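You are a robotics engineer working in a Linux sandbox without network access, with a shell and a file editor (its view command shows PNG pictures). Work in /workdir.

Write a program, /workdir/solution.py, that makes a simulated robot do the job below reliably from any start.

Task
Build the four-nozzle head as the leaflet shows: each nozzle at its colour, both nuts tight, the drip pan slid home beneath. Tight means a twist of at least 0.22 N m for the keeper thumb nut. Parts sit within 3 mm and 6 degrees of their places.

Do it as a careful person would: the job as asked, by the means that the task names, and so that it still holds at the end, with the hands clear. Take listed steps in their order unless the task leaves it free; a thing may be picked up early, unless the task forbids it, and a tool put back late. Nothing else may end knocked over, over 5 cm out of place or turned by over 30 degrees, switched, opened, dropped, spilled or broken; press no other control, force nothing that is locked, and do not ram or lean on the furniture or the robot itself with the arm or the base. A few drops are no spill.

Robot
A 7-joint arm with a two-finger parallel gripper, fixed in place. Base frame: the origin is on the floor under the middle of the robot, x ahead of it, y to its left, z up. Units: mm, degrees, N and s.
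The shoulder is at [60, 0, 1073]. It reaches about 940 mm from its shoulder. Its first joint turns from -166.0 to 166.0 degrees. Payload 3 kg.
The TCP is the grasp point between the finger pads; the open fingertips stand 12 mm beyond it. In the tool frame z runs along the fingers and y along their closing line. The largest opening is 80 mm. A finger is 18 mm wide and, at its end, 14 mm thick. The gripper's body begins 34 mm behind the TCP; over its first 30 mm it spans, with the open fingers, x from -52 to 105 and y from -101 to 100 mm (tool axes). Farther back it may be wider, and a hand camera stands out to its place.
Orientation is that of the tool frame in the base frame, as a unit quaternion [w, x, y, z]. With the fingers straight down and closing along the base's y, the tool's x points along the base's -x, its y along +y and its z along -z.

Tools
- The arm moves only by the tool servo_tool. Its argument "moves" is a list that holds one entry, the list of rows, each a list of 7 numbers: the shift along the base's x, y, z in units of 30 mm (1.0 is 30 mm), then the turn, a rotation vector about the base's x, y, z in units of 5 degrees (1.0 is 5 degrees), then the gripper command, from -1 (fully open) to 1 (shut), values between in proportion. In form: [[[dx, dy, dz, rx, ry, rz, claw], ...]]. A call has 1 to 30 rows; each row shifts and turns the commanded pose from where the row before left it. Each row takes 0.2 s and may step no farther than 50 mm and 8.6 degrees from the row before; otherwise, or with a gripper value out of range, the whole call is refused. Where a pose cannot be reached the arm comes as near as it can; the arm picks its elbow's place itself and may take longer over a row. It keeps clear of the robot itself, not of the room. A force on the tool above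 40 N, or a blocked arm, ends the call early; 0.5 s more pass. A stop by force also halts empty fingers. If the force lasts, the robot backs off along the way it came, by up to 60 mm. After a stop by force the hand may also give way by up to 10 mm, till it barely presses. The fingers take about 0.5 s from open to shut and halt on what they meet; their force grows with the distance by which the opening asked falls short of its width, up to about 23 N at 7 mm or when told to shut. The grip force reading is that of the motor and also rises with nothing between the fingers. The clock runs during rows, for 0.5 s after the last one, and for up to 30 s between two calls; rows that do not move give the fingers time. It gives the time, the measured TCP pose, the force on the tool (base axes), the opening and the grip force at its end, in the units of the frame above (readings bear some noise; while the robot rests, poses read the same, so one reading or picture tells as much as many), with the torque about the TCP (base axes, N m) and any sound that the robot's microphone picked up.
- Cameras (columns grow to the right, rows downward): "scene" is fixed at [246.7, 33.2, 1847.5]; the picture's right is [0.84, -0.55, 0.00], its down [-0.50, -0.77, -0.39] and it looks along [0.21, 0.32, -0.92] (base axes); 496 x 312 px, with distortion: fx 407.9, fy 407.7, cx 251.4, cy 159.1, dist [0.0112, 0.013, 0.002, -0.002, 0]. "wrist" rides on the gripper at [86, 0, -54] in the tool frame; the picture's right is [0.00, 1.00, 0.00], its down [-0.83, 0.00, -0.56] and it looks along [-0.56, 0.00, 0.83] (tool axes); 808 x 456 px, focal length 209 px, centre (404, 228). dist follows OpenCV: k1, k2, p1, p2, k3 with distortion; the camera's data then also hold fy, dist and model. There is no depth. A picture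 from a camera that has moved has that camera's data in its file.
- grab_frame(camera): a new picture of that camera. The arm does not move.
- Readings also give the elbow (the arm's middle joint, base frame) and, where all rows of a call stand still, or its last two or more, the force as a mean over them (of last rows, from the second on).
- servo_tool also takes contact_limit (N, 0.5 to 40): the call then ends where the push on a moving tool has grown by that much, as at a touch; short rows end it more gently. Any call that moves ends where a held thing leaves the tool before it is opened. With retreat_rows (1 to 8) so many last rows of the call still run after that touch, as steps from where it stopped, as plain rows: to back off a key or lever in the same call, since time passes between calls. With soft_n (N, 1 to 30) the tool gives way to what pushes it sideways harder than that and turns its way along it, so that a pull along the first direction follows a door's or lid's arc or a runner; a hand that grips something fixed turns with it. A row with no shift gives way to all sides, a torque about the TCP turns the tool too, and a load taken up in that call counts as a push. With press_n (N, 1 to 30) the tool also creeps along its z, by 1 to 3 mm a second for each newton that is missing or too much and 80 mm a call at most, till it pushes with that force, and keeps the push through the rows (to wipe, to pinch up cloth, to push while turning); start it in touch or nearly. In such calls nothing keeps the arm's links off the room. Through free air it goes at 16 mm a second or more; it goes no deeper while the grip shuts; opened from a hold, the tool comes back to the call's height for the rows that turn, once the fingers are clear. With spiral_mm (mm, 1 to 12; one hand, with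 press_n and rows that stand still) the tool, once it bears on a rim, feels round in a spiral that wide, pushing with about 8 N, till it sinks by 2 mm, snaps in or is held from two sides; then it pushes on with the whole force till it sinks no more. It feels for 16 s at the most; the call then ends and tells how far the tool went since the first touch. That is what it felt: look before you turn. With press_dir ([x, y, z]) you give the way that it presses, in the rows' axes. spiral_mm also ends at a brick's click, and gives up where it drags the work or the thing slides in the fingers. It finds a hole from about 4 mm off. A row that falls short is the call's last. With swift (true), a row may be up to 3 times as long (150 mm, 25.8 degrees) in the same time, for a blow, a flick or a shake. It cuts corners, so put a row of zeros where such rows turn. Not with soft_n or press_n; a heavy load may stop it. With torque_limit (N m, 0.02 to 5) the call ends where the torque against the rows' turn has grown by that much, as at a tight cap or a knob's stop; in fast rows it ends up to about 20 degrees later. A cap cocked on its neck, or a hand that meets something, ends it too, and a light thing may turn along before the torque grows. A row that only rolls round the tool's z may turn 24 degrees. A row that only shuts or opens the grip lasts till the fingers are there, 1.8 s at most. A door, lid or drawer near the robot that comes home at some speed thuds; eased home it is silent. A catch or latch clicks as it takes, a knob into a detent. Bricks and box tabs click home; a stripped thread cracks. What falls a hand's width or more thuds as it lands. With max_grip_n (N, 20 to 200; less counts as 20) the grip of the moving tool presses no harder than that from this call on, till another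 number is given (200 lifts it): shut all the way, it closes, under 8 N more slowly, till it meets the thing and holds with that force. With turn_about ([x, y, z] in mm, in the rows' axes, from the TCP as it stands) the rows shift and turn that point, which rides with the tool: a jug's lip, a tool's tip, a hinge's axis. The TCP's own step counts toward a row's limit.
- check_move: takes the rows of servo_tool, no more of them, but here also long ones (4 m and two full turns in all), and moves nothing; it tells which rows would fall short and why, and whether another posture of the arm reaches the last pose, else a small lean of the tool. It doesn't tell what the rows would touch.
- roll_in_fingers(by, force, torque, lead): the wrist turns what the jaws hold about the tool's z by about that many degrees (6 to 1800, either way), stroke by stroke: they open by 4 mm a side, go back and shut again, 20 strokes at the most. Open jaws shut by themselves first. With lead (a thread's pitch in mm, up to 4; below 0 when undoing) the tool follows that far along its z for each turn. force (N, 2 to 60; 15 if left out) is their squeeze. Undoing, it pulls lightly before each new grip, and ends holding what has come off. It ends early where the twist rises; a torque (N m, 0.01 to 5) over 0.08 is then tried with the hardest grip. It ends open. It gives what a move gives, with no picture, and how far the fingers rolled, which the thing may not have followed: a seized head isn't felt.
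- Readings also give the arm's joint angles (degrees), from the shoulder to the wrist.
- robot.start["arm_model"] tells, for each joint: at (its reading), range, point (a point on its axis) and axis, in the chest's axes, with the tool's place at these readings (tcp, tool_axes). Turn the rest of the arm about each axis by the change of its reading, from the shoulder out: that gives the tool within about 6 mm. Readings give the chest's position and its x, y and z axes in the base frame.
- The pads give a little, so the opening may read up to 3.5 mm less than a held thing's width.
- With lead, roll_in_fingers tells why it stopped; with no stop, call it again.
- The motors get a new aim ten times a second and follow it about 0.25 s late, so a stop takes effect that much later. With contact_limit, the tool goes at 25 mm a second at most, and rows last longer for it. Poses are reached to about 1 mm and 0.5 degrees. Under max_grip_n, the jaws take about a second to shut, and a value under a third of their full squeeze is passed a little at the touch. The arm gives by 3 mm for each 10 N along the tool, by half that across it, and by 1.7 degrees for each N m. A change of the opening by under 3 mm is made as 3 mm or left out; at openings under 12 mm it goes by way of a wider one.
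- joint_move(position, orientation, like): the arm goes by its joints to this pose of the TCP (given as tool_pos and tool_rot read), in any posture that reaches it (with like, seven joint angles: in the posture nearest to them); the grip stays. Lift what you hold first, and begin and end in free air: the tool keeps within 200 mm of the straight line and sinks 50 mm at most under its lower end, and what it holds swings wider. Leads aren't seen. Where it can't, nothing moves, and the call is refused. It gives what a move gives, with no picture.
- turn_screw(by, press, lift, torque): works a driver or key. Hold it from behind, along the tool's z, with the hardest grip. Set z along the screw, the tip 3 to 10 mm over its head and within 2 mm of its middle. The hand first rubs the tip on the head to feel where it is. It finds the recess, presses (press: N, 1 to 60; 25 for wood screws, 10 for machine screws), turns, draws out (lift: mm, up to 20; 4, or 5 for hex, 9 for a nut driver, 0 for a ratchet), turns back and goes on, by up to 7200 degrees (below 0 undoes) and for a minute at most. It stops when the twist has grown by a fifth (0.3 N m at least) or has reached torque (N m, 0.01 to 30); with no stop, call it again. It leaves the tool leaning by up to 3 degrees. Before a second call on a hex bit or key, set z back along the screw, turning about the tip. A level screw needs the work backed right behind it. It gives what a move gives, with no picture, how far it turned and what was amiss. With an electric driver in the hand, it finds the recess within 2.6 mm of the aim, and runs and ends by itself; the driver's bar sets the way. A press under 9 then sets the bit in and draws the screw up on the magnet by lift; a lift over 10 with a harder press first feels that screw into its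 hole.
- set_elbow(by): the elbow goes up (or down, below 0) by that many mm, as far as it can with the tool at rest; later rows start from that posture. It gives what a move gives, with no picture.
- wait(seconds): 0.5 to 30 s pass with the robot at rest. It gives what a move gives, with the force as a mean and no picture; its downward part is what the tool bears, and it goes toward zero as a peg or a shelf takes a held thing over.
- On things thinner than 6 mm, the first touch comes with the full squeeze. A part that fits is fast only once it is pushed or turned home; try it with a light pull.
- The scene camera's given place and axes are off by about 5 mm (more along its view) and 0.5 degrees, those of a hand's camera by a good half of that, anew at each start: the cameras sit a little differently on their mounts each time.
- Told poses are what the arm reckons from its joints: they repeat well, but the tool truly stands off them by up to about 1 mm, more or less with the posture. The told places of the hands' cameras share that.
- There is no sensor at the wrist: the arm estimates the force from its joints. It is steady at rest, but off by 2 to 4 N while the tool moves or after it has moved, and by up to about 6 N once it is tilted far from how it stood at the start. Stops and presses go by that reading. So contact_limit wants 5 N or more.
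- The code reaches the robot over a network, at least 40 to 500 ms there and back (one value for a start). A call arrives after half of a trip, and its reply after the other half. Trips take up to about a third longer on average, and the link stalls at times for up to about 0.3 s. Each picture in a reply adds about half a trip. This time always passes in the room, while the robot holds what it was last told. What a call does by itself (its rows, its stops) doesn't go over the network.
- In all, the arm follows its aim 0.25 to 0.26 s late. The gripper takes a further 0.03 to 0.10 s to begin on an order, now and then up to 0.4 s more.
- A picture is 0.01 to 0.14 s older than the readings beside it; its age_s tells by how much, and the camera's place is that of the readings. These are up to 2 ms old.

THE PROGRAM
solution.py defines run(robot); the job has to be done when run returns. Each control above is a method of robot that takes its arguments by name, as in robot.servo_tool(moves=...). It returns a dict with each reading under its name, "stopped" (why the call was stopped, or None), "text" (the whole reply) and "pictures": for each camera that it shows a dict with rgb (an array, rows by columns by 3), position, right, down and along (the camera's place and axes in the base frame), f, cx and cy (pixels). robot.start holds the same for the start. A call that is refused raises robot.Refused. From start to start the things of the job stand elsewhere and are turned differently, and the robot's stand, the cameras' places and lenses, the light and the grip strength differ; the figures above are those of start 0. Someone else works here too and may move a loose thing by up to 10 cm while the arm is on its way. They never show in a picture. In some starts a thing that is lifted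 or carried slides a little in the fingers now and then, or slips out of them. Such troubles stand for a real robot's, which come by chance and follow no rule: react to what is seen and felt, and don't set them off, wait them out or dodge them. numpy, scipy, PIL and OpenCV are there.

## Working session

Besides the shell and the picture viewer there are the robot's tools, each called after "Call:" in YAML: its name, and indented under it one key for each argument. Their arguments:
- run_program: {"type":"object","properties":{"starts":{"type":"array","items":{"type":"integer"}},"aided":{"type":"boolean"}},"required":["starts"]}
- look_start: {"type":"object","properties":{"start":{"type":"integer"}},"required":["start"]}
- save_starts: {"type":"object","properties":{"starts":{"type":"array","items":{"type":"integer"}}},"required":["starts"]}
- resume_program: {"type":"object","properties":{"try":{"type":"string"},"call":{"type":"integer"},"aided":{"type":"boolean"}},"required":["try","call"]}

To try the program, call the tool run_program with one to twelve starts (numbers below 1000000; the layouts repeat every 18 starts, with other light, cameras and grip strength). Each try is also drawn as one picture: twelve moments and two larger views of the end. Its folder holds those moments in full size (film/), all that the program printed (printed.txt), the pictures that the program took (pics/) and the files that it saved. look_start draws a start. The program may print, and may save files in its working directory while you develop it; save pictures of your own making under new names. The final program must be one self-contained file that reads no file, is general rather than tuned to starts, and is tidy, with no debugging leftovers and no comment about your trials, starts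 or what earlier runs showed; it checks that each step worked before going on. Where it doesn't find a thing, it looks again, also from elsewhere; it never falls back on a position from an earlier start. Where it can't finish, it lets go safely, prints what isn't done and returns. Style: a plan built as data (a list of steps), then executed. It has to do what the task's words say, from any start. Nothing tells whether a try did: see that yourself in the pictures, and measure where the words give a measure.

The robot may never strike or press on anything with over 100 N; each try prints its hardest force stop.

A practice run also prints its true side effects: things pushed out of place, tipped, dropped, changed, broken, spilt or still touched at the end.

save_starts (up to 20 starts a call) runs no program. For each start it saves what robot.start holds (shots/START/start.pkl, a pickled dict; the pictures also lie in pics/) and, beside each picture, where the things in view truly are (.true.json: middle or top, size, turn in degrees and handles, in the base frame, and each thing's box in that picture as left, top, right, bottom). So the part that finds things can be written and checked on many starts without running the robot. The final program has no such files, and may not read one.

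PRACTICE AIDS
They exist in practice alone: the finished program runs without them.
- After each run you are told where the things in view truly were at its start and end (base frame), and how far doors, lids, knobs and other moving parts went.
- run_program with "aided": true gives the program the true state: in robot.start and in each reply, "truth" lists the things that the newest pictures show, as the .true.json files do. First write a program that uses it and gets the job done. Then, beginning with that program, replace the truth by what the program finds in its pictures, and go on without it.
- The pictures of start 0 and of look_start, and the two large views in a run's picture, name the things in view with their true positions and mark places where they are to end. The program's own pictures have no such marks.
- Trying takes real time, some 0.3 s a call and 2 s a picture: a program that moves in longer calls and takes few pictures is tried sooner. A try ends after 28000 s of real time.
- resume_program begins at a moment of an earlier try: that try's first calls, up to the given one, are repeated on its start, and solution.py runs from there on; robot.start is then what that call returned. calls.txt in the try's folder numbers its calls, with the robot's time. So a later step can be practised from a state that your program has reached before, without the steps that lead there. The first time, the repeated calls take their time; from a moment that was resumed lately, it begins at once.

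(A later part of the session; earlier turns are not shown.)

```bash
cd /workdir; cat src/e_plan.py
```

```text
# ---------------------------------------------------------------- choosing grasps and ways

# point: where the pads meet the part. floor: the height on it that the fingertips keep above while
# it is built in. tilts: the fingers' leans that suit building it in.
Grip = namedtuple("Grip", "point width floor tilts")
GRIPS = {PAN: Grip((0, -42, 14), 12, 4, (8, 16)), BUSH: Grip((0, 0, 20), 34, 15.5, (-16, 16)),
         SPACER: Grip((0, 0, 10), 22, 2, (-16, 16)), KEEPER: Grip((0, 0, 7), 36, 3.5, (-3, 3)),
         NUT: Grip((0, 0, 24), 33, 12, (-2, 2)),
         **{nozzle: Grip((0, 0, 43), 19, 31, (-75, 46)) for nozzle in NOZZLES.values()}}
TILTS = (0, 8, -8, 15, -15, 22, -22, 28, -28, 34, -34, -40, -45, -50)
HEADINGS, SHARES = np.arange(0, 360, 15), np.linspace(0.125, 1, 8)
HOVER, SLACK, EASY_REACH = 42.0, 16.0, 560.0
Carry = namedtuple("Carry", "grasp goal heading")


def lean_of(T, heading):
    """How far the top of a pose's z axis leans towards the heading."""
    return bearing((T[2, 2], T[:3, 2] @ towards(heading)))


def centred(in_hand, shape):
    """A part's pose in the hand once the pads have closed on it, which squares it up between them."""
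    T = in_hand.copy()
    if not isinstance(shape, Turned):
        across = T[:3, 0 if shape is PAN else 1]
        square = rotation_onto(across, (0, np.sign(across[1]), 0))
    else:
        square = rotation_onto(T[:3, 2], T[:3, 2] * (1, 0, 1))
    T = pose(rotation=square) @ T
    T[1, 3] = 0.0
    return T


def release_for(in_hand, goal, heading):
    """The stance at this heading that puts the held part's origin and axis where the goal has them."""
    s = stance(goal[:3, 3], heading, wrapped(bearing(-in_hand[[2, 0], 2]) - lean_of(goal, heading)))
    return moved(s, goal[:3, 3] - (tool(s) @ in_hand)[:3, 3])


def heading_for(in_hand, goal):
    """The heading that turns a held bar or pan as the goal has it."""
    return bearing(goal[:3, :3] @ in_hand[1, :3]) - 90


def tip_room(s):
    """The height of the fingertips' lowest corner."""
    return s[2] - FINGERTIP * np.cos(np.radians(s[4])) - 9 * abs(np.sin(np.radians(s[4])))


def headings_at(part):
    """The headings from which the fingers can close on a part as it lies."""
    if not isinstance(part.shape, Turned):
        first = bearing(part.T[:3, 1 if part.shape is PAN else 0])
    elif abs(part.T[2, 2]) < 0.97:
        first = bearing(part.T[:3, 2])
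    else:
        return HEADINGS + bearing(part.middle - SHOULDER)
    return [first, first + 180]


def raised(s, z, swerve):
    """The stance at this height over another, drawn in or pushed out as far as the arm's reach asks."""
    inward = towards(bearing(SHOULDER - s[:3]) + swerve) * np.sign(apart(s, SHOULDER) - EASY_REACH)
    options = [moved(np.r_[s[:2], z, s[3:]], pull * inward) for pull in range(0, 200, 20)]
    least_room = min(0.0, wrist_of(s)[1] - 0.1)
    return next((option for option in options
                 if all(wrist_of(t)[1] > least_room for t in between(s, option, 36, 9))), options[0])


class Planner:
    """Chooses stances and ways that keep clear of the bench's things and of the arm's limits."""

    def __init__(self, bench):
        self.bench = bench

    def worth(self, s, opening, rise, target, but=()):
        """How good a stance is to go down to from so far above, with the target in sight."""
        room = min(wrist_of(moved(s, h * UP))[1] for h in (0, rise))
        gaps = []
        for h in np.r_[0:rise:14, rise]:
            gaps.append(self.bench.clearance(moved(s, h * UP), opening, but))
            if gaps[-1] < 1:
                return -np.inf
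        eye = (tool(moved(s, 20 * UP)) @ CAMERA)[:3, 3]
        near = [thing for thing in self.bench.things if apart(thing.middle, target) < 12 or thing in but]
        hidden = any(block.hides(target[None], eye, 2)[0] for block in self.bench.blocks(*near)
                     if block.distance(target) > 8)
        turned = abs(s[3] - bearing(s[:3] - SHOULDER))
        return min(*gaps[1:], 9) + 4 * min(room, 1) - turned / 50 - abs(s[4]) / 8 - 8 * hidden

    def carry(self, part, places, rise, final, alongs=(0,)):
        """The best grasp of a part for one of the places, each a goal pose and a heading or None.

        final says that it is to be built in there; alongs are the places along a bar to try.
        """
        grip, best, best_worth = GRIPS[part.shape], None, -np.inf
        opening, floor = grip.width + SLACK, part.footing + 2
        if part.shape in (BUSH, NUT) and part.T[2, 2] < -0.9:
            grip, floor = grip._replace(point=(0, 0, 0)), floor + 10
        for along, tilt in itertools.product(alongs, TILTS):
            point, picks = apply(part.T, np.add(grip.point, (along, 0, 0))), []
            for heading in headings_at(part):
                s = stance(point, heading, tilt)
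                in_hand = inverse(tool(s)) @ part.T
                ends = [(release_for(in_hand, goal, heading_for(in_hand, goal) if h is None else h), goal)
                        for goal, h in places]
                low, high = grip.tilts if final else (-52, 40)
                ends = [(end, goal) for end, goal in ends if low - 0.5 <= end[4] <= high + 0.5]
                if ends:
                    end, goal = ends[0]
                    floors = (floor, goal[2, 3] + grip.floor if final else TABLE + 2)
                    back = max(0, *((z - tip_room(at)) / np.cos(np.radians(at[4]))
                                    for z, at in zip(floors, (s, end)) if at[4] > -55))
                    s = moved(s, -back * tool(s)[:3, 2])
                    if back < 11:
                        picks.append((self.worth(s, opening, HOVER, point) - abs(along) / 10, s, ends))
            for worth, s, ends in sorted(picks, key=lambda pick: -pick[0])[:2]:
                in_hand = inverse(tool(s)) @ part.T
                for rank, (end, goal) in enumerate(ends):
                    if worth + 13 - rank / 8 <= best_worth or worth == -np.inf:
                        break
                    end = moved(release_for(in_hand, goal, end[3]), 4 * UP)
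                    total = worth - rank / 8 + self.worth(end, grip.width + 10, rise, goal[:3, 3] + 5 * UP, [part])
                    if total > best_worth:
                        best, best_worth = Carry(s, goal, end[3]), total
            if best_worth > 22 - abs(tilt) / 3 - abs(along) / 5:
                break
        note("carry", part.shape.name, final, best_worth, best and best.grasp, best and best.heading)
        return best

    def free(self, part, T):
        """Whether a part at this pose would lie clear of the other things and of the table's edge."""
        inland = self.bench.from_edge(apply(T, part.shape.skin)).min()
        margin = 50 if isinstance(part.shape, Turned) else 20
        return inland > margin and self.bench.gap(part.shape, T, [part]) > 18

    def can_raise(self, part, T):
        """Whether a round part lying at this pose leaves the hand room to lean in over its head."""
        grip, head = GRIPS[part.shape], bearing(T[:3, 2])
        point = apply(T, grip.point) * (1, 1, 0) + (TABLE + 20) * UP
        return all(self.worth(stance(point, *way), grip.width + SLACK, HOVER, point, [part]) > -2
                   for way in ((head, -50), (head + 180, 34)))

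    def resting_places(self, part):
        """Lists of places on the table from which a part is easier to build in, the best list first."""
        shape, free = part.shape, functools.partial(self.free, part)

        def spots(room, count):
            return [(*spot[:2], bearing(spot - SHOULDER)) for spot in self.bench.free_spots(part, room, count)]

        if not isinstance(shape, Turned):
            turns = (-90, -60, -120, -30, 0, -150, 30) if shape is PAN else range(0, 360, 30)
            goals = [flat(x, y, azimuth + turned) for x, y, azimuth in spots(130, 20) for turned in turns]
            yield [(goal, None) for goal in goals if free(goal)]
            return
        for lean in () if shape in NOZZLES.values() else (0, 14):
            goals = [(flat(x, y, azimuth + turned + side) @ shape.resting(lean), azimuth + turned)
                     for x, y, azimuth in spots(55, 5) for turned in (0, 180, 45, -45, 90, -90, 135)
                     for side in ((0, 180) if lean else (0,))]
            yield [(goal, heading) for goal, heading in goals if free(goal)]
        lean = angle(part.T[:3, 2], UP)
        lying = 97 if lean > 110 else min(set(shape.leans()) - {0, 180}, key=lambda other: abs(other - lean))
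        if lean > 30 or shape in NOZZLES.values():
            goals = (flat(x, y, azimuth + turned) @ shape.resting(lying)
                     for x, y, azimuth in spots(100, 30) for turned in (90, -90, 60, -60, 120, -120))
            goals = itertools.islice((goal for goal in goals if free(goal) and self.can_raise(part, goal)), 16)
            yield [(goal, bearing(goal[:3, 2]) + side) for goal in goals for side in (0, 180)]

    def removal(self, part):
        """The grasp, and the place to set it down, by which a part is best moved; None if there is none."""
        alongs = (0, 20, -20) if part.shape is KEEPER else (0,)
        return next(filter(None, (self.carry(part, places, HOVER, False, alongs)
                                  for places in self.resting_places(part))), None)

    def any_grasp(self, part):
        """Some stance and slack with which the fingers get round a part as it lies, however tightly; or None.

        A nozzle taken askew swings round as they close, so it needs room for that.
        """
        shape, long = part.shape, part.shape in NOZZLES.values()
        alongs = (20, -12, 43, -38) if long else shape.middle[2:]
        for slack, high, ahead in itertools.product((SLACK, 7), (False, True), (0, 6, -6)):
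            grasps = []
            for along, turned, tilt in itertools.product(alongs, HEADINGS, TILTS):
                point, heading = apply(part.T, (0, 0, along)), bearing(part.T[:3, 2]) + turned
                s = stance(point + ahead * towards(heading), heading, tilt)
                s[2] += max(0.0, (point[2] - 4 if high else part.footing + 2) - tip_room(s))
                in_hand = inverse(tool(s)) @ part.T
                skew = abs(in_hand[1, 2])
                worth = self.worth(s, GRIPS[shape].width + slack, HOVER, point) - 12 * skew - abs(along - 20) / 10
                if worth > -np.inf and (not long or skew < 0.1 or skew < 0.9 and
                                        self.bench.gap(shape, tool(s) @ centred(in_hand, shape), [part]) > 0):
                    grasps.append((worth, s))
            if grasps:
                note("pinch", shape.name, slack, high, ahead, *max(grasps, key=lambda entry: entry[0]))
                return max(grasps, key=lambda entry: entry[0])[1], slack
        return None

    def pinch(self, part):
        """Any grasp of a round part, its slack, and the stance that lays the part as it lies on a free spot."""
        if found := self.any_grasp(part):
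            grasp, slack = found
            in_hand = centred(inverse(tool(grasp)) @ part.T, part.shape)
            opening, middle = GRIPS[part.shape].width + SLACK, apply(in_hand, part.shape.middle)
            for spot, turned in itertools.product(self.bench.free_spots(part, 100, 8), (0, 180, 90, -90)):
                end = stance(spot + (grasp[2] - part.footing + TABLE - spot[2]) * UP,
                             bearing(spot - SHOULDER) + turned, grasp[4])
                end = moved(end, (spot - apply(tool(end), middle)) * (1, 1, 0))
                if (self.free(part, tool(end) @ in_hand)
                        and self.worth(moved(end, 4 * UP), opening, HOVER, spot, [part]) > 0):
                    return grasp, slack, end
        return None

    def slides(self, part, distances):
        """The level shifts that keep a part on the table and bring it no nearer to anything on the way."""
        bench, outline = self.bench, apply(part.T, part.shape.skin)
        least = min(8.0, bench.gap(part.shape, part.T, [part]) - 1)
        shifts = [distance * towards(way) for distance in distances for way in HEADINGS]
        return [shift for shift in shifts if bench.from_edge(outline + shift).min() > 0
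                and all(bench.gap(part.shape, shifted(part.T, k * shift), [part]) > least for k in SHARES)]

    def sweep(self, part):
        """Two stances between which the shut fingers push a round part into the open; None if there are none."""
        bench = self.bench
        walls = [block for shape in (FRAME, CADDY, LEAFLET) for thing in bench.all(shape) for block in thing.blocks]

        def room(shift):
            return min(bench.from_edge(part.middle + shift),
                       *(wall.distance(part.middle + shift + 70 * UP) for wall in walls))

        alongs = (5, 35, -30) if part.shape in NOZZLES.values() else part.shape.middle[2:]
        shifts = [shift for shift in self.slides(part, (45, 90)) if room(shift) > room(0) + 12]
        shifts.sort(key=room, reverse=True)
        for back, shift, along in itertools.product((30, 23, 40, 72, 97), shifts, alongs):
            point, way = apply(part.T, (0, 0, along)), unit(shift)
            stroke = shift + min(back - 18, 20) * way
            for tilt, turned in itertools.product((0, 20, -20, 34, -34, -46), (0, 180, 90, -90)):
                start = stance(point - back * way, bearing(way) + turned, tilt)
                start[2] += part.footing + 4 - tip_room(start)
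                if (self.worth(start, 0, HOVER, point) > -np.inf and
                        all(bench.clearance(moved(start, k * stroke), 0, [part]) > 1 for k in SHARES)):
                    note("sweep", part.shape.name, along, back, room(0), room(shift), start, stroke)
                    return start, moved(start, stroke)
        return None

    def drag(self, part):
        """A grasp near the end of a bar, and a place to draw it to, over the table, where it is easier to take."""
        alongs = (60, -60, 120, -120, 145, -145)

        def ease(shift):
            point = apply(part.T, (0, 0, 16)) + shift
            worths = [self.worth(stance(point, heading), GRIPS[part.shape].width + SLACK, HOVER, point, [part])
                      for heading in headings_at(part)]
            return max(*worths, -20 - abs(apart(point, SHOULDER) - EASY_REACH) / 5) - np.linalg.norm(shift) / 40

        for shift in sorted(self.slides(part, (50, 110, 170)), key=ease, reverse=True)[:15]:
            carry = self.carry(part, [(shifted(part.T, shift), None)], HOVER, False, alongs)
            if carry and all(self.bench.clearance(moved(carry.grasp, k * shift), 40, [part]) > 1 for k in SHARES):
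                return carry
        return None

    def clear(self, path, opening, part, in_hand):
        """Whether the hand and what it holds can follow the path; the ends may be tighter."""
        stances = [s for a, b in itertools.pairwise(path) for s in between(a, b, 18, 9)]
        least_room = min(0.0, wrist_of(path[0])[1] - 0.2, wrist_of(path[-1])[1] - 0.2)
        for s in stances[len(stances) // 2:] + stances[:len(stances) // 2]:
            out = min(apart(s, end) + 2 * np.abs(s[3:] - end[3:]).sum() for end in (path[0], path[-1]))
            margin = min(0.5 + out / 3, 12)
            if self.bench.clearance(s, opening, [part], least_room) < margin:
                return False
            if part and out > 1:
                T = tool(s) @ in_hand
                height = apply(T, part.shape.skin)[:, 2].min() - TABLE
                if min(self.bench.gap(part.shape, T, [part]), height) < margin:
                    return False
        return True

    def direct_way(self, start, end, opening, part, in_hand):
        """A clear way between two stances: up or down, across, and up or down again; or None.

        The empty hand keeps to the higher end's level. A held part is kept low for as long as that is clear.
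        """
        low, high = sorted((start[2], end[2]))
        heights = np.r_[low:1240:20] if part else np.r_[high:1240:20, high - 20:low - 20:-20]
        middle = (start + end) / 2
        middle[:2] = (SHOULDER + EASY_REACH * towards(bearing(middle[:3] - SHOULDER)))[:2]
        detours = [], [np.r_[middle[:4], 0]], [np.r_[middle[:3], start[3:]], np.r_[middle[:3], end[3:]]]
        for swerve, z in itertools.product((0, 50, -50), heights):
            for detour in detours:
                path = [start, raised(start, z, swerve), *(np.r_[s[:2], z, s[3:]] for s in detour),
                        raised(end, z, swerve), end]
                if self.clear(path, opening, part, in_hand):
                    for share in (0.85, 0.7, 0.55, 0.4, 0.25) if part and z > start[2] + 20 else ():
                        corner = path[1] + share * (path[2] - path[1])
                        late = [start, np.r_[corner[:2], start[2], corner[3:]], corner, *path[2:]]
                        if self.clear(late, opening, part, in_hand):
                            return late[1:]
                    return path[1:]
        return None

    def way_out(self, s, *load):
        """The nearest stance beside this one from which the hand can rise with nothing over it."""
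        beside = (moved(s, distance * towards(way)) for distance in (0, 40, 90) for way in range(0, 360, 45))
        return next((t for t in beside if self.clear([s, t, raised(t, max(t[2], 1020), 0)], *load)), s)

    def way(self, start, end, opening, part=None, in_hand=None):
        """A clear way between two stances, with a step aside at its ends if need be."""
        load = opening, part, in_hand
        if path := self.direct_way(start, end, *load):
            return path
        first, last = self.way_out(start, *load), self.way_out(end, *load)
        if path := self.direct_way(first, last, *load):
            return [first, *path, end]
        raise Trouble("there is no clear way for the hand")
```

```bash
cd /workdir; cat src/f_job.py src/g_build.py
```

```text
# ---------------------------------------------------------------- finding and handling the parts

OVERVIEW, EMPTY = 1100.0, 3.0
MARK = (-15.0, -22.0, 103.5)
MARK_TINTS = {"red": (-0.9, 0.0), "yellow": (-0.15, 1.0), "green": (0.8, 0.45), "blue": (0.6, -0.8)}


def around(radius, azimuth, z):
    """A point at this distance and bearing from the shoulder."""
    return (SHOULDER + radius * towards(azimuth)) * (1, 1, 0) + z * UP


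class Hands:
    """Finds, fetches and sets down the parts."""

    def __init__(self, robot):
        self.arm, self.bench = Arm(robot), Bench()
        self.planner = Planner(self.bench)
        self.part, self.in_hand = None, None

    @property
    def frame(self):
        return self.bench.all(FRAME)[0]

    @property
    def facing(self):
        return bearing(self.frame.T[:3, 1])

    def travel(self, s, opening=None):
        """Goes to a stance by a clear way; empty fingers first take the given opening."""
        arm, first = self.arm, []
        if opening not in (None, arm.claw) and not self.part:
            if self.bench.clearance(arm.stance, opening, (), -np.inf) < 3:
                self.back_off(opening)
            arm.claw, first = opening, [arm.stance]
        arm.move(*first, *self.planner.way(arm.stance, s, arm.opening if self.part else arm.claw,
                                           self.part, self.in_hand))
        arm.reckon()

    def untwist(self):
        """Brings the elbow back over the arm, high above the bench, if it has swung to the side."""
        arm = self.arm
        if abs(arm.reply["joint angles"][2]) > 65:
            azimuth = bearing(arm.T[:3, 3] - SHOULDER)
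            self.travel(stance(around(420, azimuth, OVERVIEW + 50), azimuth))
            arm.call("joint_move", position=arm.reply["tool_pos"], orientation=arm.reply["tool_rot"],
                     like=[azimuth, -25, 0, 130, 0, 70, 0])

    def views_from(self, stances):
        """A picture from each stance, or from as little above it as leaves the hand clear."""
        views = []
        for s in stances:
            free = [t for t in (moved(s, h * UP) for h in range(0, 140, 20)) if self.bench.clearance(t, 80) > 15]
            if free:
                self.travel(free[0], 80.0)
                views.append(self.arm.look())
        return views

    def overviews(self):
        """Stances from which the bench is seen from above to both sides of the frame."""
        azimuth = bearing(self.frame.middle - SHOULDER)
        radius = min(apart(self.frame.middle, SHOULDER) + 40, 670)
        return [stance(around(radius, azimuth + side * 8, OVERVIEW - 10), azimuth + side * 70, -15)
                for side in (-1, 1)]

    def about(self, point, height):
        """Stances from which a place on the bench is seen from three sides."""
        azimuth = bearing(point - SHOULDER)
        middle = around(np.clip(apart(point, SHOULDER), 390, 720), azimuth, TABLE + height)
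        return [stance(middle - 30 * towards(azimuth + turned), azimuth + turned, -8) for turned in (-75, 15, 105)]

    def facing_frame(self, places):
        return [stance(apply(self.frame.T, at), self.facing + turned, tilt) for at, turned, tilt in places]

    def survey(self):
        """Finds everything on the bench, and how the hand camera sits on its mount."""
        arm, bench = self.arm, self.bench
        scene = arm.scene()
        mat = scene.on_level(np.argwhere(scene.colours["mat"])[::7, ::-1], TABLE) - SHOULDER
        middle = bearing(unit(mat[np.hypot(mat[:, 0], mat[:, 1]) < 850]).sum(0))
        arm.move(np.r_[arm.stance[:2], OVERVIEW, arm.stance[3:]])
        bench.things, views = [], []
        for azimuths in ((middle + 18, middle - 18), (middle - 55, middle + 55)):
            if not bench.things:
                views += self.views_from(stance(around(450, a, OVERVIEW), a, -8) for a in azimuths)
                bench.outline(views)
                bench.take_stock(views, [FRAME])
        if not bench.things:
            raise Trouble("the frame is not in sight")
        views += self.views_from(self.overviews())
        bench.things = []
        bench.take_stock(views, [shape for shape in STOCK if shape not in NOZZLES.values()])
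        for nozzle in NOZZLES.values():
            bench.find_in_caddy(nozzle, views)
        if FRAME in bench.missing():
            raise Trouble("the frame is not in sight")
        frame = self.frame
        close = self.views_from(self.facing_frame((
            ((60, 0, 200), 70, -10), ((0, 20, 250), 0, -25), ((-60, 0, 200), -70, -10), ((0, 10, 180), 0, 0))))
        result = fit(FRAME, frame.T, views + close, (10, 10, 1, 0, 0, 5), bench.blocks(frame),
                     (10, 6, 4, 3, 2, 1.5, 1.5), mount=arm.mount)
        note("frame", result.T, result.support, arm.mount[:3, 3])
        if result.support < 0.5:
            raise Trouble("the frame is not seen clearly")
        frame.T = result.T
        bench.things = [frame]
        bench.take_stock(views)
        for t in bench.things: note(t.shape.name, t.T)
        self.restock()

    def read_marks(self):
        """The hole for each colour, from the marks on the front of the bridge."""
        for at in ((0, -75, 165), (0, -100, 175), (10, -65, 185)):
            for view in self.views_from(self.facing_frame([(at, 0, 8)])):
                tints = np.array([view.tint(apply(self.frame.T, np.add(MARK, (x, 0, 0))),
                                            apply(self.frame.T, np.add(MARK, (x + 25, 0, 0)))) for x in HOLES])
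                likeness = unit(tints) @ unit(np.array(list(MARK_TINTS.values()))).T
                colours = [list(MARK_TINTS)[i] for i in likeness.argmax(1)]
                note("marks", colours, tints.ravel())
                if len(set(colours)) == len(HOLES) and np.linalg.norm(tints, axis=1).min() > 0.25:
                    return dict(zip(colours, HOLES))
        raise Trouble("the colour marks can't be read")

    def restock(self):
        """Looks for whatever is missing: where it was last, then farther and farther about."""
        bench = self.bench
        azimuth = bearing(self.frame.middle - SHOULDER)
        rounds = [self.about(thing.middle, height) for height in (190, 300) for thing in bench.lost]
        rounds += [self.about(around(600, azimuth + turned, 0), 300) for turned in (-35, 0, 35)]
        for stances in rounds:
            if set(bench.missing()) - {LEAFLET, CADDY}:
                views = self.views_from(stances)
                bench.strike_off(views)
                bench.take_stock(views, fallen=True)

    def refit(self, part, views, spread, reaches=(8, 5, 3, 2, 1.5)):
        """Corrects a part's pose from the pictures, which have to show it there."""
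        result = fit(part.shape, part.T, views, spread, self.bench.blocks(part), reaches, bearing(part.T[:3, 2]))
        note("refit", part.shape.name, result.T, result.support, result.count, "by", result.T[:3, 3] - part.T[:3, 3])
        if result.support < part.sure:
            self.bench.lose(part)
            raise Trouble(f"the {part.shape.name} is not where it was")
        part.T = result.T

    def pick(self, part, grasp, exactly=True, slack=SLACK):
        """Takes hold of a part, aiming the grasp anew from each closer look; exactly is for building in."""
        arm, grip, planned = self.arm, GRIPS[part.shape], part.T
        is_round, lying = isinstance(part.shape, Turned), abs(part.T[2, 2]) < 0.97
        spin = 0 if is_round and not lying and part.shape is not NUT else 30
        roll, pitch = 20 * (lying and part.shape is NUT), 3 * lying
        above, wide = moved(grasp, HOVER * UP), grip.width + SLACK + 14
        self.travel(above, wide if self.bench.clearance(above, wide) > 3 else grip.width + slack)
        views = [arm.look()]
        if self.bench.strike_off(views):
            raise Trouble("something on the bench has been moved")
        self.refit(part, views, (10, 10, 0.5 + lying, roll, pitch, spin))
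        if is_round:
            planned = pose(planned[:3, 3], rotation_onto(part.T[:3, 2], planned[:3, 2]) @ part.T[:3, :3])
        grasp = stance_of(part.T @ inverse(planned) @ tool(grasp))
        arm.claw = grip.width + slack
        arm.move(moved(grasp, (HOVER - 6) * UP), moved(grasp, 8 * UP), step=15)
        arm.settle(grasp)
        views.append(arm.look())
        self.refit(part, views, (2, 2, 1, roll / 2, pitch, spin / 5), (3, 2, 1.5))
        arm.grip(0)
        note("gripped", arm.opening, (inverse(views[-1].tool) @ part.T)[:3, 3], arm.T[:3, 3] - views[-1].tool[:3, 3])
        if arm.opening < EMPTY or exactly and not grip.width - 7 < arm.opening < grip.width + 3:
            self.bench.lose(part)
            raise Trouble(f"the fingers missed the {part.shape.name}")
        self.part, self.in_hand = part, centred(inverse(views[-1].tool) @ part.T, part.shape)

    def lift(self):
        """Lifts the held part out of the caddy or its seat, and over the small parts."""
        upright = (self.arm.T @ self.in_hand)[2, 2] > 0.9
        self.arm.rise(86 if self.part.shape in NOZZLES.values() and upright else 36)

    def check_hold(self, view):
        """Measures how the part sits in the fingers. Returns how far it has slid; None if it isn't made out."""
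        shape, held, heading = self.part.shape, view.tool @ self.in_hand, self.arm.stance[3]
        best = first = fit(shape, held, [view], (2, 0.5, 3, 0, 4, 0), reaches=(4, 3, 2, 1.5), heading=heading)
        to_beat = first.support + 0.08
        if first.support < 0.65:
            for drop, pitch in itertools.product((0, 5, -5, 10), (0, -8, 8, -18, 18, -30, 30, -45, 45)):
                guess = nudged(held, np.r_[-drop * UP, pitch * view.tool[:3, 1]], view.tool[:3, 3])
                other = fit(shape, guess, [view], (4, 0.5, 4, 0, 6, 0), heading=heading)
                worth = other.support - max(0.0, angle(other.T[:3, 2], held[:3, 2]) - 4) / 120
                if other.count > 20 and worth > to_beat:
                    best, to_beat = other, worth
        slide = np.abs(apply(best.T, shape.skin) - apply(held, shape.skin)).max()
        note("hold", (inverse(view.tool) @ best.T)[:3, 3], self.in_hand[:3, 3], lean_of(best.T, heading) - lean_of(held, heading), first.support, best.support, best.count, "slide", slide)
        if best.support < self.part.sure:
            return None
        if slide < 2 and isinstance(shape, Turned):
            best = fit(shape, held, [view], (1, 0.5, 0.1, 0, 0.3, 0), reaches=(2, 1.5), heading=heading)
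        self.in_hand = centred(inverse(view.tool) @ best.T, shape)
        self.part.T = view.tool @ self.in_hand
        return slide

    def release(self):
        """Opens the fingers from the part and lifts them off it."""
        part = self.part
        self.arm.ease()
        part.T = self.arm.T @ self.in_hand
        self.arm.grip(GRIPS[part.shape].width + 10)
        self.part = None
        self.arm.rise(HOVER)
        return part

    def set_down(self, goal, heading):
        """Puts the held part on the table. Unless it was put squarely on its foot, it is then looked for."""
        self.travel(moved(release_for(self.in_hand, goal, heading), HOVER * UP))
        view = self.arm.look()
        if self.bench.strike_off([view], self.part):
            raise Trouble("something on the bench has been moved")
        slide = self.check_hold(view)
        s = release_for(self.in_hand, goal, heading)
        if abs(s[4] - self.arm.stance[4]) > 8:
            s = moved(self.arm.stance, -HOVER * UP)
        s[2] += max(0.0, TABLE + 1 - tip_room(s))
        self.arm.move(moved(s, 20 * UP), step=15)
        self.arm.advance(s, -UP)
        part = self.release()
        if slide is None or angle(part.T[:3, 2], UP) > 5:
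            self.bench.lose(part)
        else:
            part.T = flat(*part.T[:2, 3], bearing(part.T[:3, 0]))

    def shift(self, part):
        """Moves a part to a free place that is easy to reach, upright if it can. Returns whether it could."""
        if carry := self.planner.removal(part):
            self.pick(part, carry.grasp, exactly=False)
            self.lift()
            self.set_down(carry.goal, carry.heading)
            return True
        if part.shape is KEEPER and (carry := self.planner.drag(part)):
            self.pick(part, carry.grasp)
            pull = (carry.goal - part.T)[:3, 3] * (1, 1, 0)
            self.arm.move(moved(self.arm.stance, pull + UP), step=12, contact_limit=15)
            self.release()
            part.T = flat(*part.T[:2, 3], bearing(part.T[:3, 0]))
            return True
        if isinstance(part.shape, Turned) and (pinch := self.planner.pinch(part)):
            grasp, slack, end = pinch
            self.pick(part, grasp, exactly=False, slack=slack)
            self.lift()
            self.travel(moved(end, HOVER * UP))
            self.arm.advance(end, -UP)
            self.bench.lose(self.release())
            return True
        if isinstance(part.shape, Turned) and (sweep := self.planner.sweep(part)):
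            start, end = sweep
            self.travel(moved(start, HOVER * UP), 0.0)
            self.bench.lose(part)
            if not self.arm.follow(between(self.arm.stance, start, 8, 5), contact_limit=10):
                self.arm.follow(between(start, end, 8, 5), contact_limit=12)
            self.back_off(0.0)
            return True
        return False

    def fetch(self, shape, places, rise):
        """Takes a part so that it can be built in at one of the places. Returns that place.

        One that lies out of reach or the wrong way for that is first set down in a better place;
        failing that, a part that lies close to it is.
        """
        for _ in range(5):
            self.restock()
            parts = sorted(self.bench.loose(shape), key=lambda part: apart(part.middle, self.arm.T[:3, 3]))
            if not parts:
                raise Trouble(f"no {shape.name} is in sight")
            for part in parts:
                if carry := self.planner.carry(part, places, rise, True):
                    self.pick(part, carry.grasp)
                    self.lift()
                    return carry.goal, carry.heading
            neighbours = [thing for part in parts for thing in self.bench.others(*parts)
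                          if thing.loose and thing.shape in (BUSH, SPACER, NUT, KEEPER)
                          and min(b.distance(apply(part.T, GRIPS[shape].point)) for b in thing.blocks) < 70]
            if not any(self.shift(thing) for thing in parts + neighbours):
                self.bench.lose(parts[0])
                break
        raise Trouble(f"the {shape.name} lies where the fingers can't take it")

    def back_off(self, opening):
        """Lifts the hand, and what it holds, out of a tight place."""
        arm, part = self.arm, self.part
        arm.ease()
        for risen in range(0, 125, 25):
            above = moved(arm.stance, 25 * UP)
            here, there = (self.bench.clearance(s, opening, [part], -np.inf) for s in (arm.stance, above))
            held = self.bench.gap(part.shape, arm.T @ self.in_hand, [part]) if part else FAR
            barred = there < min(0.0, here) - 2 or wrist_of(above)[1] < min(0.0, wrist_of(arm.stance)[1])
            if risen and min(here, held) > 12 or barred or arm.follow(between(arm.stance, above, 12, 5)):
                break

    def let_go(self):
        """Sets down whatever the fingers still hold on a free spot, and backs off."""
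        part = self.part
        if part and self.arm.opening < EMPTY:
            self.part = None
            self.bench.lose(Thing(part.shape, self.arm.T @ self.in_hand))
            self.bench.lose(part)
        elif part:
            self.back_off(self.arm.opening)
            part.T = self.arm.T @ self.in_hand
            for goal, heading in itertools.chain.from_iterable(self.planner.resting_places(part)):
                heading = heading_for(self.in_hand, goal) if heading is None else heading
                s = moved(release_for(self.in_hand, goal, heading), 4 * UP)
                worth = self.planner.worth(s, self.arm.opening + 10, HOVER, goal[:3, 3], [part])
                if abs(s[4]) < 55 and worth > -np.inf:
                    return self.set_down(goal, heading)
            raise Trouble(f"there is no place to set the {part.shape.name} down")
        else:
            self.arm.grip(max(self.arm.claw, self.arm.opening + 10))
        self.back_off(self.arm.opening)


# ---------------------------------------------------------------- building the head

# seat: the part's pose on the frame. entry: how far above its seat it begins to fit.
Step = namedtuple("Step", "title action shape seat entry")
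ATTEMPTS = 8
THREAD_PITCH, TIGHT = 1.25, 0.35
PAN_ENTRY, HANDLE_END, NOZZLE_SEAT = -56.0, -64.0, 120.0


class Builder(Hands):
    """Carries out the steps and checks each of them."""

    def line_up(self, seat, heading, rise):
        """Holds the part so far over its seat, measuring both from there. Returns the stance at the seat."""
        frame = self.frame.T
        for _ in range(4):
            s = release_for(self.in_hand, frame @ seat, heading)
            self.travel(moved(s, rise * UP))
            view = self.arm.look()
            slide = self.check_hold(view)
            if slide is None:
                raise Trouble(f"the {self.part.shape.name} can't be made out in the fingers")
            near = fit(FRAME, frame, [view], (2, 2, 1, 0, 0, 0.3), self.bench.blocks(self.frame), (3, 2, 1.5))
            note("near", (inverse(self.frame.T) @ near.T)[:3, 3], near.support, near.count)
            if near.support > SURE:
                frame = near.T
            s = release_for(self.in_hand, frame @ seat, heading)
            if any(self.bench.clearance(moved(s, h * UP), self.arm.opening + 6, [self.part]) < -1
                   for h in (2, 20, rise)):
                break
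            if slide < 3:
                return s
        raise Trouble(f"the {self.part.shape.name} has slid too far in the fingers")

    def take_for(self, step, seat):
        """Fetches the step's part, unless it is still in hand. Returns its seat and the hand's heading there."""
        goal = self.frame.T @ seat
        if isinstance(step.shape, Turned):
            places = [(goal, self.facing + turned) for turned in sorted(wrapped(HEADINGS), key=abs)]
        else:
            places = [(goal @ flat(0, 0, turned, 0), None) for turned in ((0,) if step.shape is PAN else (0, 180))]
        goal, heading = self.fetch(step.shape, places, step.entry + 12)
        return inverse(self.frame.T) @ goal, heading

    def lower_in(self, step, seat, heading, slack):
        """Lowers the held part onto its seat. Where it catches, it is felt in or lined up again."""
        arm = self.arm
        for _ in range(3):
            s = self.line_up(seat, heading, step.entry + 12)
            arm.settle(moved(s, (step.entry + 3) * UP))
            short = arm.advance(s, -UP)
            note("short", short, arm.T[:3, 3] - s[:3])
            for width in (3, 4):
                if short > slack:
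                    arm.follow([arm.stance] * 3, press_n=8, spiral_mm=width, press_dir=[0, 0, -1])
                    short = arm.T[2, 3] - s[2]
                    note("spiral", short, arm.T[:3, 3] - s[:3])
            if short <= slack:
                return
            arm.move(np.r_[arm.stance[:2], s[2] + step.entry + 12, s[3:]], step=12)
        raise Trouble(f"the {step.shape.name} does not go into its place")

    def over_seat(self, step, views, heights=(0,)):
        """The pose in which the pictures show the step's part on its seat or straight over it, or None."""
        seat = self.frame.T @ step.seat
        others = self.bench.blocks(*(t for t in self.bench.all(step.shape) if apart(t.T[:3, 3], seat[:3, 3]) < 30))
        spin = 30 if step.shape is NUT else 0 if isinstance(step.shape, Turned) else 1
        fits = [fit(step.shape, shifted(seat @ turned, z * UP), views, (2, 2, 3, 0, 0, spin), others)
                for z in heights for turned in step.shape.spins]
        best = max(fits, key=lambda found: found.support * (found.count > 15))
        note("seated", step.shape.name, (inverse(seat) @ best.T)[:3, 3], best.support, best.count)
        seen = best.support > SURE and best.count > 15
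        return best.T if seen and apart(best.T[:3, 3], seat[:3, 3]) < 2.5 else None

    def seated(self, step, T):
        return T is not None and np.linalg.norm((T - self.frame.T @ step.seat)[:3, 3]) < 2.5

    def accept(self, step, part, views):
        """Books a part as built in, if the pictures, or else a second look, show it in its place."""
        self.bench.lose(part)
        if not (self.seated(step, self.over_seat(step, views))
                or self.seated(step, self.over_seat(step, self.look_at(step)))):
            raise Trouble(f"the {step.shape.name} is not seen in its place")
        self.bench.lost.remove(part)
        self.bench.things.append(Thing(step.shape, self.frame.T @ step.seat, loose=False))

    def look_at(self, step):
        x, _, z = step.seat[:3, 3] + step.shape.high * UP
        at, tilt = ((x, -90, 90), 0) if step.shape is PAN else ((x, -10, z + 45), 0)
        return self.views_from(self.facing_frame([(at, turned, tilt) for turned in (-25, 25)]))

    def insert(self, step):
        self.lower_in(step, *self.take_for(step, step.seat), slack=6.5)
        self.accept(step, self.release(), [self.arm.look()])

    def slide_in(self, step):
        """Sets the pan between its rails, slides it in by its handle and pushes it the last of the way."""
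        arm, bench, inward = self.arm, self.bench, self.frame.T[:3, 1]
        self.restock()
        for part in [thing for thing in bench.things if thing.shape in GRIPS and thing.shape is not PAN]:
            if bench.gap(APRON, self.frame.T, bench.others(part)) < 3 and not self.shift(part):
                raise Trouble(f"the {part.shape.name} lies in the pan's way")
        self.lower_in(step, *self.take_for(step, pose((0, PAN_ENTRY, PLATE_TOP))), slack=2.5)
        arm.ease()
        start = moved(arm.stance, 0.3 * UP)
        travel = max(d for d in range(0, 46, 2) if d == 0 or
                     self.bench.clearance(moved(start, d * inward + 4 * UP), 24, [self.part]) > 4)
        if arm.follow(between(start, moved(start, travel * inward), 5, 5), contact_limit=15):
            arm.move(start, step=8)
            raise Trouble("the drip pan catches on its way in")
        pan = self.part
        pan.T = arm.T @ self.in_hand
        arm.grip(24)
        self.part = None
        end = apply(pan.T, (0, HANDLE_END, 0))
        pushing = stance(end * (1, 1, 0) + (TABLE + PLATE_TOP + 18) * UP - 10.6 * inward, self.facing, 8)
        arm.move(moved(arm.stance, -10 * inward), moved(pushing, -8 * inward), step=10)
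        arm.grip(0)
        left = (apply(self.frame.T @ step.seat, (0, HANDLE_END, 0)) - end) @ inward
        short = arm.advance(moved(pushing, left * inward), inward)
        note("pan", travel, left, short)
        pan.T = shifted(pan.T, (left - short) * inward)
        arm.move(moved(arm.stance, -18 * inward), moved(arm.stance, 45 * UP - 22 * inward), step=12)
        arm.grip(60)
        self.accept(step, pan, [arm.look()])

    def make_room(self, step):
        """Moves aside the parts that the fingers could not take any more with the nozzles in the frame."""
        self.restock()
        later = copy.copy(self.bench)
        standing = [Thing(nozzle, self.frame.T @ pose((x, 0, NOZZLE_SEAT)))
                    for nozzle, x in zip(NOZZLES.values(), HOLES)]
        for part in [thing for shape in (SPACER, KEEPER, NUT) for thing in self.bench.loose(shape)]:
            later.things = self.bench.things + standing
            if not Planner(later).removal(part):
                self.shift(part)

    def start_nut(self, step):
        """Takes hold of the nut that is on the stud already, or else fetches one and sets it there."""
        stud = (self.frame.T @ step.seat)[:3, 3]
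        for nut in self.bench.loose(NUT):
            if apart(nut.middle, stud) < 5:
                point, opening = apply(nut.T, GRIPS[NUT].point), GRIPS[NUT].width + SLACK
                return self.pick(nut, max((stance(point, heading) for heading in HEADINGS),
                                          key=lambda s: self.planner.worth(s, opening, HOVER, point)))
        self.lower_in(step._replace(entry=2), *self.take_for(step, shifted(step.seat, 8 * UP)), slack=3.5)
        if np.linalg.norm(apply(self.in_hand, GRIPS[NUT].point)) > 4 or abs(self.arm.stance[4]) > 3.5:
            raise Trouble("the thumb nut has slid too far in the fingers")

    def screw_on(self, step):
        """Rolls a nut down its stud till it is tight."""
        arm = self.arm
        self.start_nut(step)
        nut, self.part = self.part, None
        nut.T = self.frame.T @ step.seat
        self.bench.lose(nut)
        heading, wrist = arm.stance[3], arm.reply["joint angles"][6]
        for _ in range(5):
            if stopped := arm.call("roll_in_fingers", by=720, force=15, torque=TIGHT, lead=THREAD_PITCH):
                break
        arm.grip(max(arm.opening, GRIPS[NUT].width + 12))
        arm.rise(HOVER)
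        arm.turn_back(heading, wrist)
        if "torque asked for" not in (stopped or ""):
            raise Trouble("the thumb nut is not tight yet")
        self.accept(step, nut, [arm.look()])

    def persist(self, action, *arguments):
        """Tries an action again and again, setting things right after each trouble."""
        for attempt in range(ATTEMPTS):
            try:
                if attempt:
                    self.let_go()
                self.untwist()
                return action(*arguments)
            except Trouble as trouble:
                print(f"Trouble: {trouble}")
                note("TROUBLE", trouble)
                last = trouble
        raise last

    def carry_out(self, step):
        """Does a step. If its part was lost over its seat, that is the first place to look for it."""
        for part in list(self.bench.lost):
            if part.shape is step.shape and apart(part.T[:3, 3], (self.frame.T @ step.seat)[:3, 3]) < 25:
                T = self.over_seat(step, self.look_at(step), range(0, step.entry + 1, 4))
                if T is not None:
                    done = self.seated(step, T) and step.shape is not NUT
                    self.bench.lost.remove(part)
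                    self.bench.things.append(Thing(step.shape, T, loose=not done))
                    if done:
                        return
        step.action(self, step)

    def stand_clear(self):
        azimuth = bearing(self.arm.T[:3, 3] - SHOULDER)
        self.travel(stance(around(400, azimuth, OVERVIEW - 40), azimuth), 80.0)


def make_plan(holes, colours):
    """The leaflet's steps, given the hole of each colour and the order in which to take the nozzles."""
    return [
        Step("slide the drip pan home", Builder.slide_in, PAN, pose((0, 3, PLATE_TOP)), 16),
        *(Step(f"seat guide bush {i}", Builder.insert, BUSH, pose((x, 0, 96)), 14)
          for i, x in enumerate(HOLES, 1)),
        Step("make room around the frame", Builder.make_room, None, None, None),
        *(Step(f"put the {colour} nozzle in at its mark", Builder.insert, NOZZLES[colour],
               pose((holes[colour], 0, NOZZLE_SEAT)), 72) for colour in colours),
        *(Step(f"put spacer {i} on its stud", Builder.insert, SPACER, pose((x, 0, BRIDGE_TOP)), 35)
          for i, x in enumerate(STUDS, 1)),
        Step("lay the keeper bar over the nozzles", Builder.insert, KEEPER, pose((0, 0, 125)), 51),
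        *(Step(f"screw thumb nut {i} tight", Builder.screw_on, NUT, pose((x, 0, 135)), 10)
          for i, x in enumerate(STUDS, 1)),
    ]


def run(robot):
    builder, steps = Builder(robot), None
    try:
        builder.persist(builder.survey)
        holes = builder.persist(builder.read_marks)
        reach = {thing.shape: apart(thing.middle, SHOULDER) for thing in builder.bench.things}
        steps = make_plan(holes, sorted(holes, key=lambda colour: reach.get(NOZZLES[colour], np.inf)))
        while steps:
            note("STEP", steps[0].title); checkpoint(builder, holes, steps)
            builder.persist(builder.carry_out, steps[0])
            print(f"Done: {steps.pop(0).title}")
    except Trouble as trouble:
        print(f"Stopped: {trouble}")
        print("Not done:", "; ".join(step.title for step in steps) if steps else "the whole job")
    for action in (builder.let_go, builder.stand_clear):
        try:
            action()
        except Trouble as trouble:
            print(f"Trouble in clearing away: {trouble}")
```

```bash
cd /workdir; cat dev/simall.sh dev/fallall.sh dev/dropall.sh dev/final.py dev/lg.sh dev/mklost.sh; sh dev/lg.sh 031_start17 STEP | cut -c1-200 | tail -60
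```

```text
# simall.sh from count nudge
cd /workdir; h=$(($2/2)); export OMP_NUM_THREADS=1 OPENBLAS_NUM_THREADS=1
timeout 560 python dev/sim.py $1 $(($1+h)) $3 > tmp/s0.txt 2>&1 &
timeout 560 python dev/sim.py $(($1+h)) $(($1+$2)) $3 > tmp/s1.txt 2>&1; wait
cat tmp/s0.txt tmp/s1.txt | grep -v "ok picks [0-9]* troubles 0" | cut -c1-170; echo clean: $(cat tmp/s0.txt tmp/s1.txt | grep -c "ok picks [0-9]* troubles 0"); cat tmp/s0.txt tmp/s1.txt | awk '{if($NF>m)m=$NF; t+=$NF} END{print "cpu max",m,"mean",t/NR}'
cd /workdir; export OMP_NUM_THREADS=1 OPENBLAS_NUM_THREADS=1
timeout 2000 python dev/fallen.py 0 2 > tmp/s0.txt 2>&1 &
timeout 2000 python dev/fallen.py 1 2 > tmp/s1.txt 2>&1; wait
cat tmp/s0.txt tmp/s1.txt | sort -n > tmp/fall.txt; grep -v " good " tmp/fall.txt | sed 's/start//' | cut -c1-150; echo good: $(grep -c " good " tmp/fall.txt); grep " good " tmp/fall.txt | awk '{print $3 $4, $(NF-2)}' | grep / | sort -t/ -k2 | head -24 | tr '\n' ' '
cd /workdir; h=$(($2/2)); export OMP_NUM_THREADS=1 OPENBLAS_NUM_THREADS=1
timeout 560 python dev/drops.py $1 $(($1+h)) > tmp/s0.txt 2>&1 &
timeout 560 python dev/drops.py $(($1+h)) $(($1+$2)) > tmp/s1.txt 2>&1; wait
cat tmp/s0.txt tmp/s1.txt | grep -v " ok |" | sed "s/lies where the fingers can't take it/nograsp/; s/array//; s/np.float64//; s/  */ /g" | cut -c1-150; echo ok: $(cat tmp/s0.txt tmp/s1.txt | grep -c " ok |") by pinch: $(cat tmp/s0.txt tmp/s1.txt | grep " ok |" | grep -c pinch); cat tmp/s0.txt tmp/s1.txt | awk '{if($NF>m)m=$NF; t+=$NF} END{print "n",NR,"cpu max",m,"mean",t/NR}'
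# builds the final program from src: drops the development notes
import glob,re,sys
text=''.join(open(m).read() for m in sorted(glob.glob('/workdir/src/*.py')))
lines=[l for l in text.split('\n') if not re.match(r'\s*(for t in bench.things: )?note\(',l)]
open(sys.argv[1] if len(sys.argv)>1 else '/workdir/solution.py','w').write('\n'.join(lines).rstrip()+'\n')
# lg.sh run from to : compact log between two patterns, without robot calls
awk "/$2/,/${3:-NEVER}/" runs/$1/log.txt | grep -v -E "^  #|^advance|^found" | sed 's/  */ /g; s/\[ /[/g; s/ \]/]/g; s/lean 0.00//' | cut -c1-${4:-130}
# builds one program that resumes whichever wedged case it is started in
cd /workdir; cat src/*.py dev/harness.py > solution.py
python - >> solution.py <<'EOF2'
import re
T={}
for run,cp,n,at in (('030_start17',316,328,(-232,-81,100)),('030_start21',407,418,(-164,-10,100)),('030_start25',345,357,(-115,-18,100)),('030_start29',214,225,(-228,-31,100)),('028_start9',233,244,(-196,39,100))):
    l=[x for x in open(f'/workdir/runs/{run}/log.txt') if x.startswith(f'  #{n} ')][0]
    T[tuple(eval(re.search(r'\[.*?\]',l).group(0)))]=(f'{run}/state{cp:03d}',at)
print('CASES =',T)
print('def run(robot):\n    resume_lost(robot, *CASES[min(CASES, key=lambda p: apart(p, robot.start["tool_pos"]))])')
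EOF2
python -m py_compile solution.py
STEP put the red nozzle in at its mark
 checkpoint 0 cpu 0.30
fallen red nozzle 0.00 [175.59 607.95 754.24] yaw -40.22 lean 94.94 0.54 564 [0.9] 0.85
carry red nozzle True -inf None None
carry red nozzle False -inf None None
sweep red nozzle 35 40 27.67 50.40 [137.68 667.94 758.35 195. -20.] [16.82 -62.79 0.]
fallen red nozzle 0.00 [194.09 587.29 754.46] yaw 8.73 lean 95.45 0.64 611 [0.92] 0.92
carry red nozzle True -inf None None
carry red nozzle False -inf None None
pinch red nozzle 16.00 False 0 5.56 [174.42 584.22 756.82 8.87 28.]
refit red nozzle [192.67 587.61 755.49] yaw 8.80 lean 95.19 0.71 167 by [-1.42 0.32 1.03]
refit red nozzle [192.2 587.54 755.8] yaw 8.76 lean 94.96 0.66 225 by [-0.46 -0.06 0.31]
gripped 18.30 [-15.53 0.18 10.96] [-0.01 -0.52 -0.59]
fallen red nozzle 0.00 [588.19 217.13 754.28] yaw -157.14 lean 96.82 0.60 615 [0.91] 0.89
carry red nozzle True -inf None None
carry red nozzle False 24.70 [627.63 233.48 754. 22.51 0.] -37.67
refit red nozzle [588.32 217.75 754.32] yaw -157.52 lean 95.41 0.45 161 by [0.13 0.61 0.04]
refit red nozzle [588.29 217.75 754.58] yaw -157.50 lean 95.12 0.39 306 by [-0.03 0.01 0.26]
gripped 18.30 [42.79 -0.68 -0.43] [0.21 -0.15 -0.66]
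hold [42.14 0.11 -0.14] [42.79 0. -0.43] -0.99 0.34 0.34 125 slide 1.54
fallen red nozzle 0.00 [549.82 237.6 753.89] yaw 142.67 lean 95.83 0.58 607 [0.89] 0.87
carry red nozzle True -inf None None
carry red nozzle False 23.60 [583.86 211.7 754. -37.26 0.] -37.67
refit red nozzle [550.42 236.83 753.14] yaw 143.70 lean 94.17 0.44 163 by [0.6 -0.77 -0.76]
refit red nozzle [550.56 236.64 752.71] yaw 143.17 lean 93.36 0.47 312 by [0.15 -0.2 -0.43]
gripped 18.30 [42.18 0.03 1.03] [-0.02 -0.34 -0.42]
hold [42.01 -0.14 0.71] [42.18 0. 1.03] 0.13 0.38 0.38 128 slide 0.48
fallen red nozzle 0.00 [549.2 238.12 753.81] yaw 142.13 lean 95.75 0.59 607 [0.9] 0.86
carry red nozzle True -inf None None
carry red nozzle False 23.58 [582.94 211.81 754. -37.95 0.] -37.67
refit red nozzle [549.69 237.58 753.71] yaw 143.40 lean 94.70 0.46 164 by [0.49 -0.54 -0.1]
refit red nozzle [549.96 237.47 753.73] yaw 143.27 lean 94.31 0.43 310 by [0.27 -0.1 0.02]
gripped 18.30 [41.96 0.27 0.28] [0.39 0.13 0.12]
hold [41.94 -0.18 1.13] [41.96 0. 0.28] -1.05 0.36 0.36 128 slide 2.18
TROUBLE the red nozzle lies where the fingers can't take it
fallen red nozzle 0.00 [549.96 237.85 753.67] yaw 141.91 lean 95.57 0.60 605 [0.89] 0.86
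carry red nozzle True -inf None None
carry red nozzle False 23.55 [583.61 211.4 754. -38.17 0.] -37.67
refit red nozzle [550.99 236.5 752.45] yaw 142.97 lean 93.66 0.51 163 by [1.03 -1.34 -1.22]
refit red nozzle [550.84 236.53 752.63] yaw 142.72 lean 93.14 0.46 310 by [-0.15 0.02 0.18]
gripped 18.30 [42.49 -0.35 0.] [0.16 -0.34 -0.28]
hold [42.58 -0.3 -0.25] [42.49 0. 0.] 0.18 0.39 0.39 125 slide 0.48
fallen red nozzle 0.00 [548.55 237.75 753.99] yaw 139.38 lean 94.94 0.61 606 [0.89] 0.85
carry red nozzle True 11.61 [588.19 206.67 756.61 -38.1 -50.] 15.05
refit red nozzle [548.56 237.8 754.19] yaw 139.35 lean 95.36 0.47 201 by [0.01 0.05 0.2]
refit red nozzle [548.85 237.68 754.5] yaw 139.13 lean 94.95 0.45 400 by [0.29 -0.12 0.31]
gripped 18.30 [31.34 -0.2 39.81] [-0.3 0.09 0.33]
hold [30.61 -0.08 40.3] [31.34 0. 39.81] 0.37 0.57 0.57 181 slide 1.21
near [1.08 0.28 0.43] 0.63 67
short 0.04 [0.22 0.47 0.04]
seated red nozzle [0.01 0.42 1.01] 0.58 163
```

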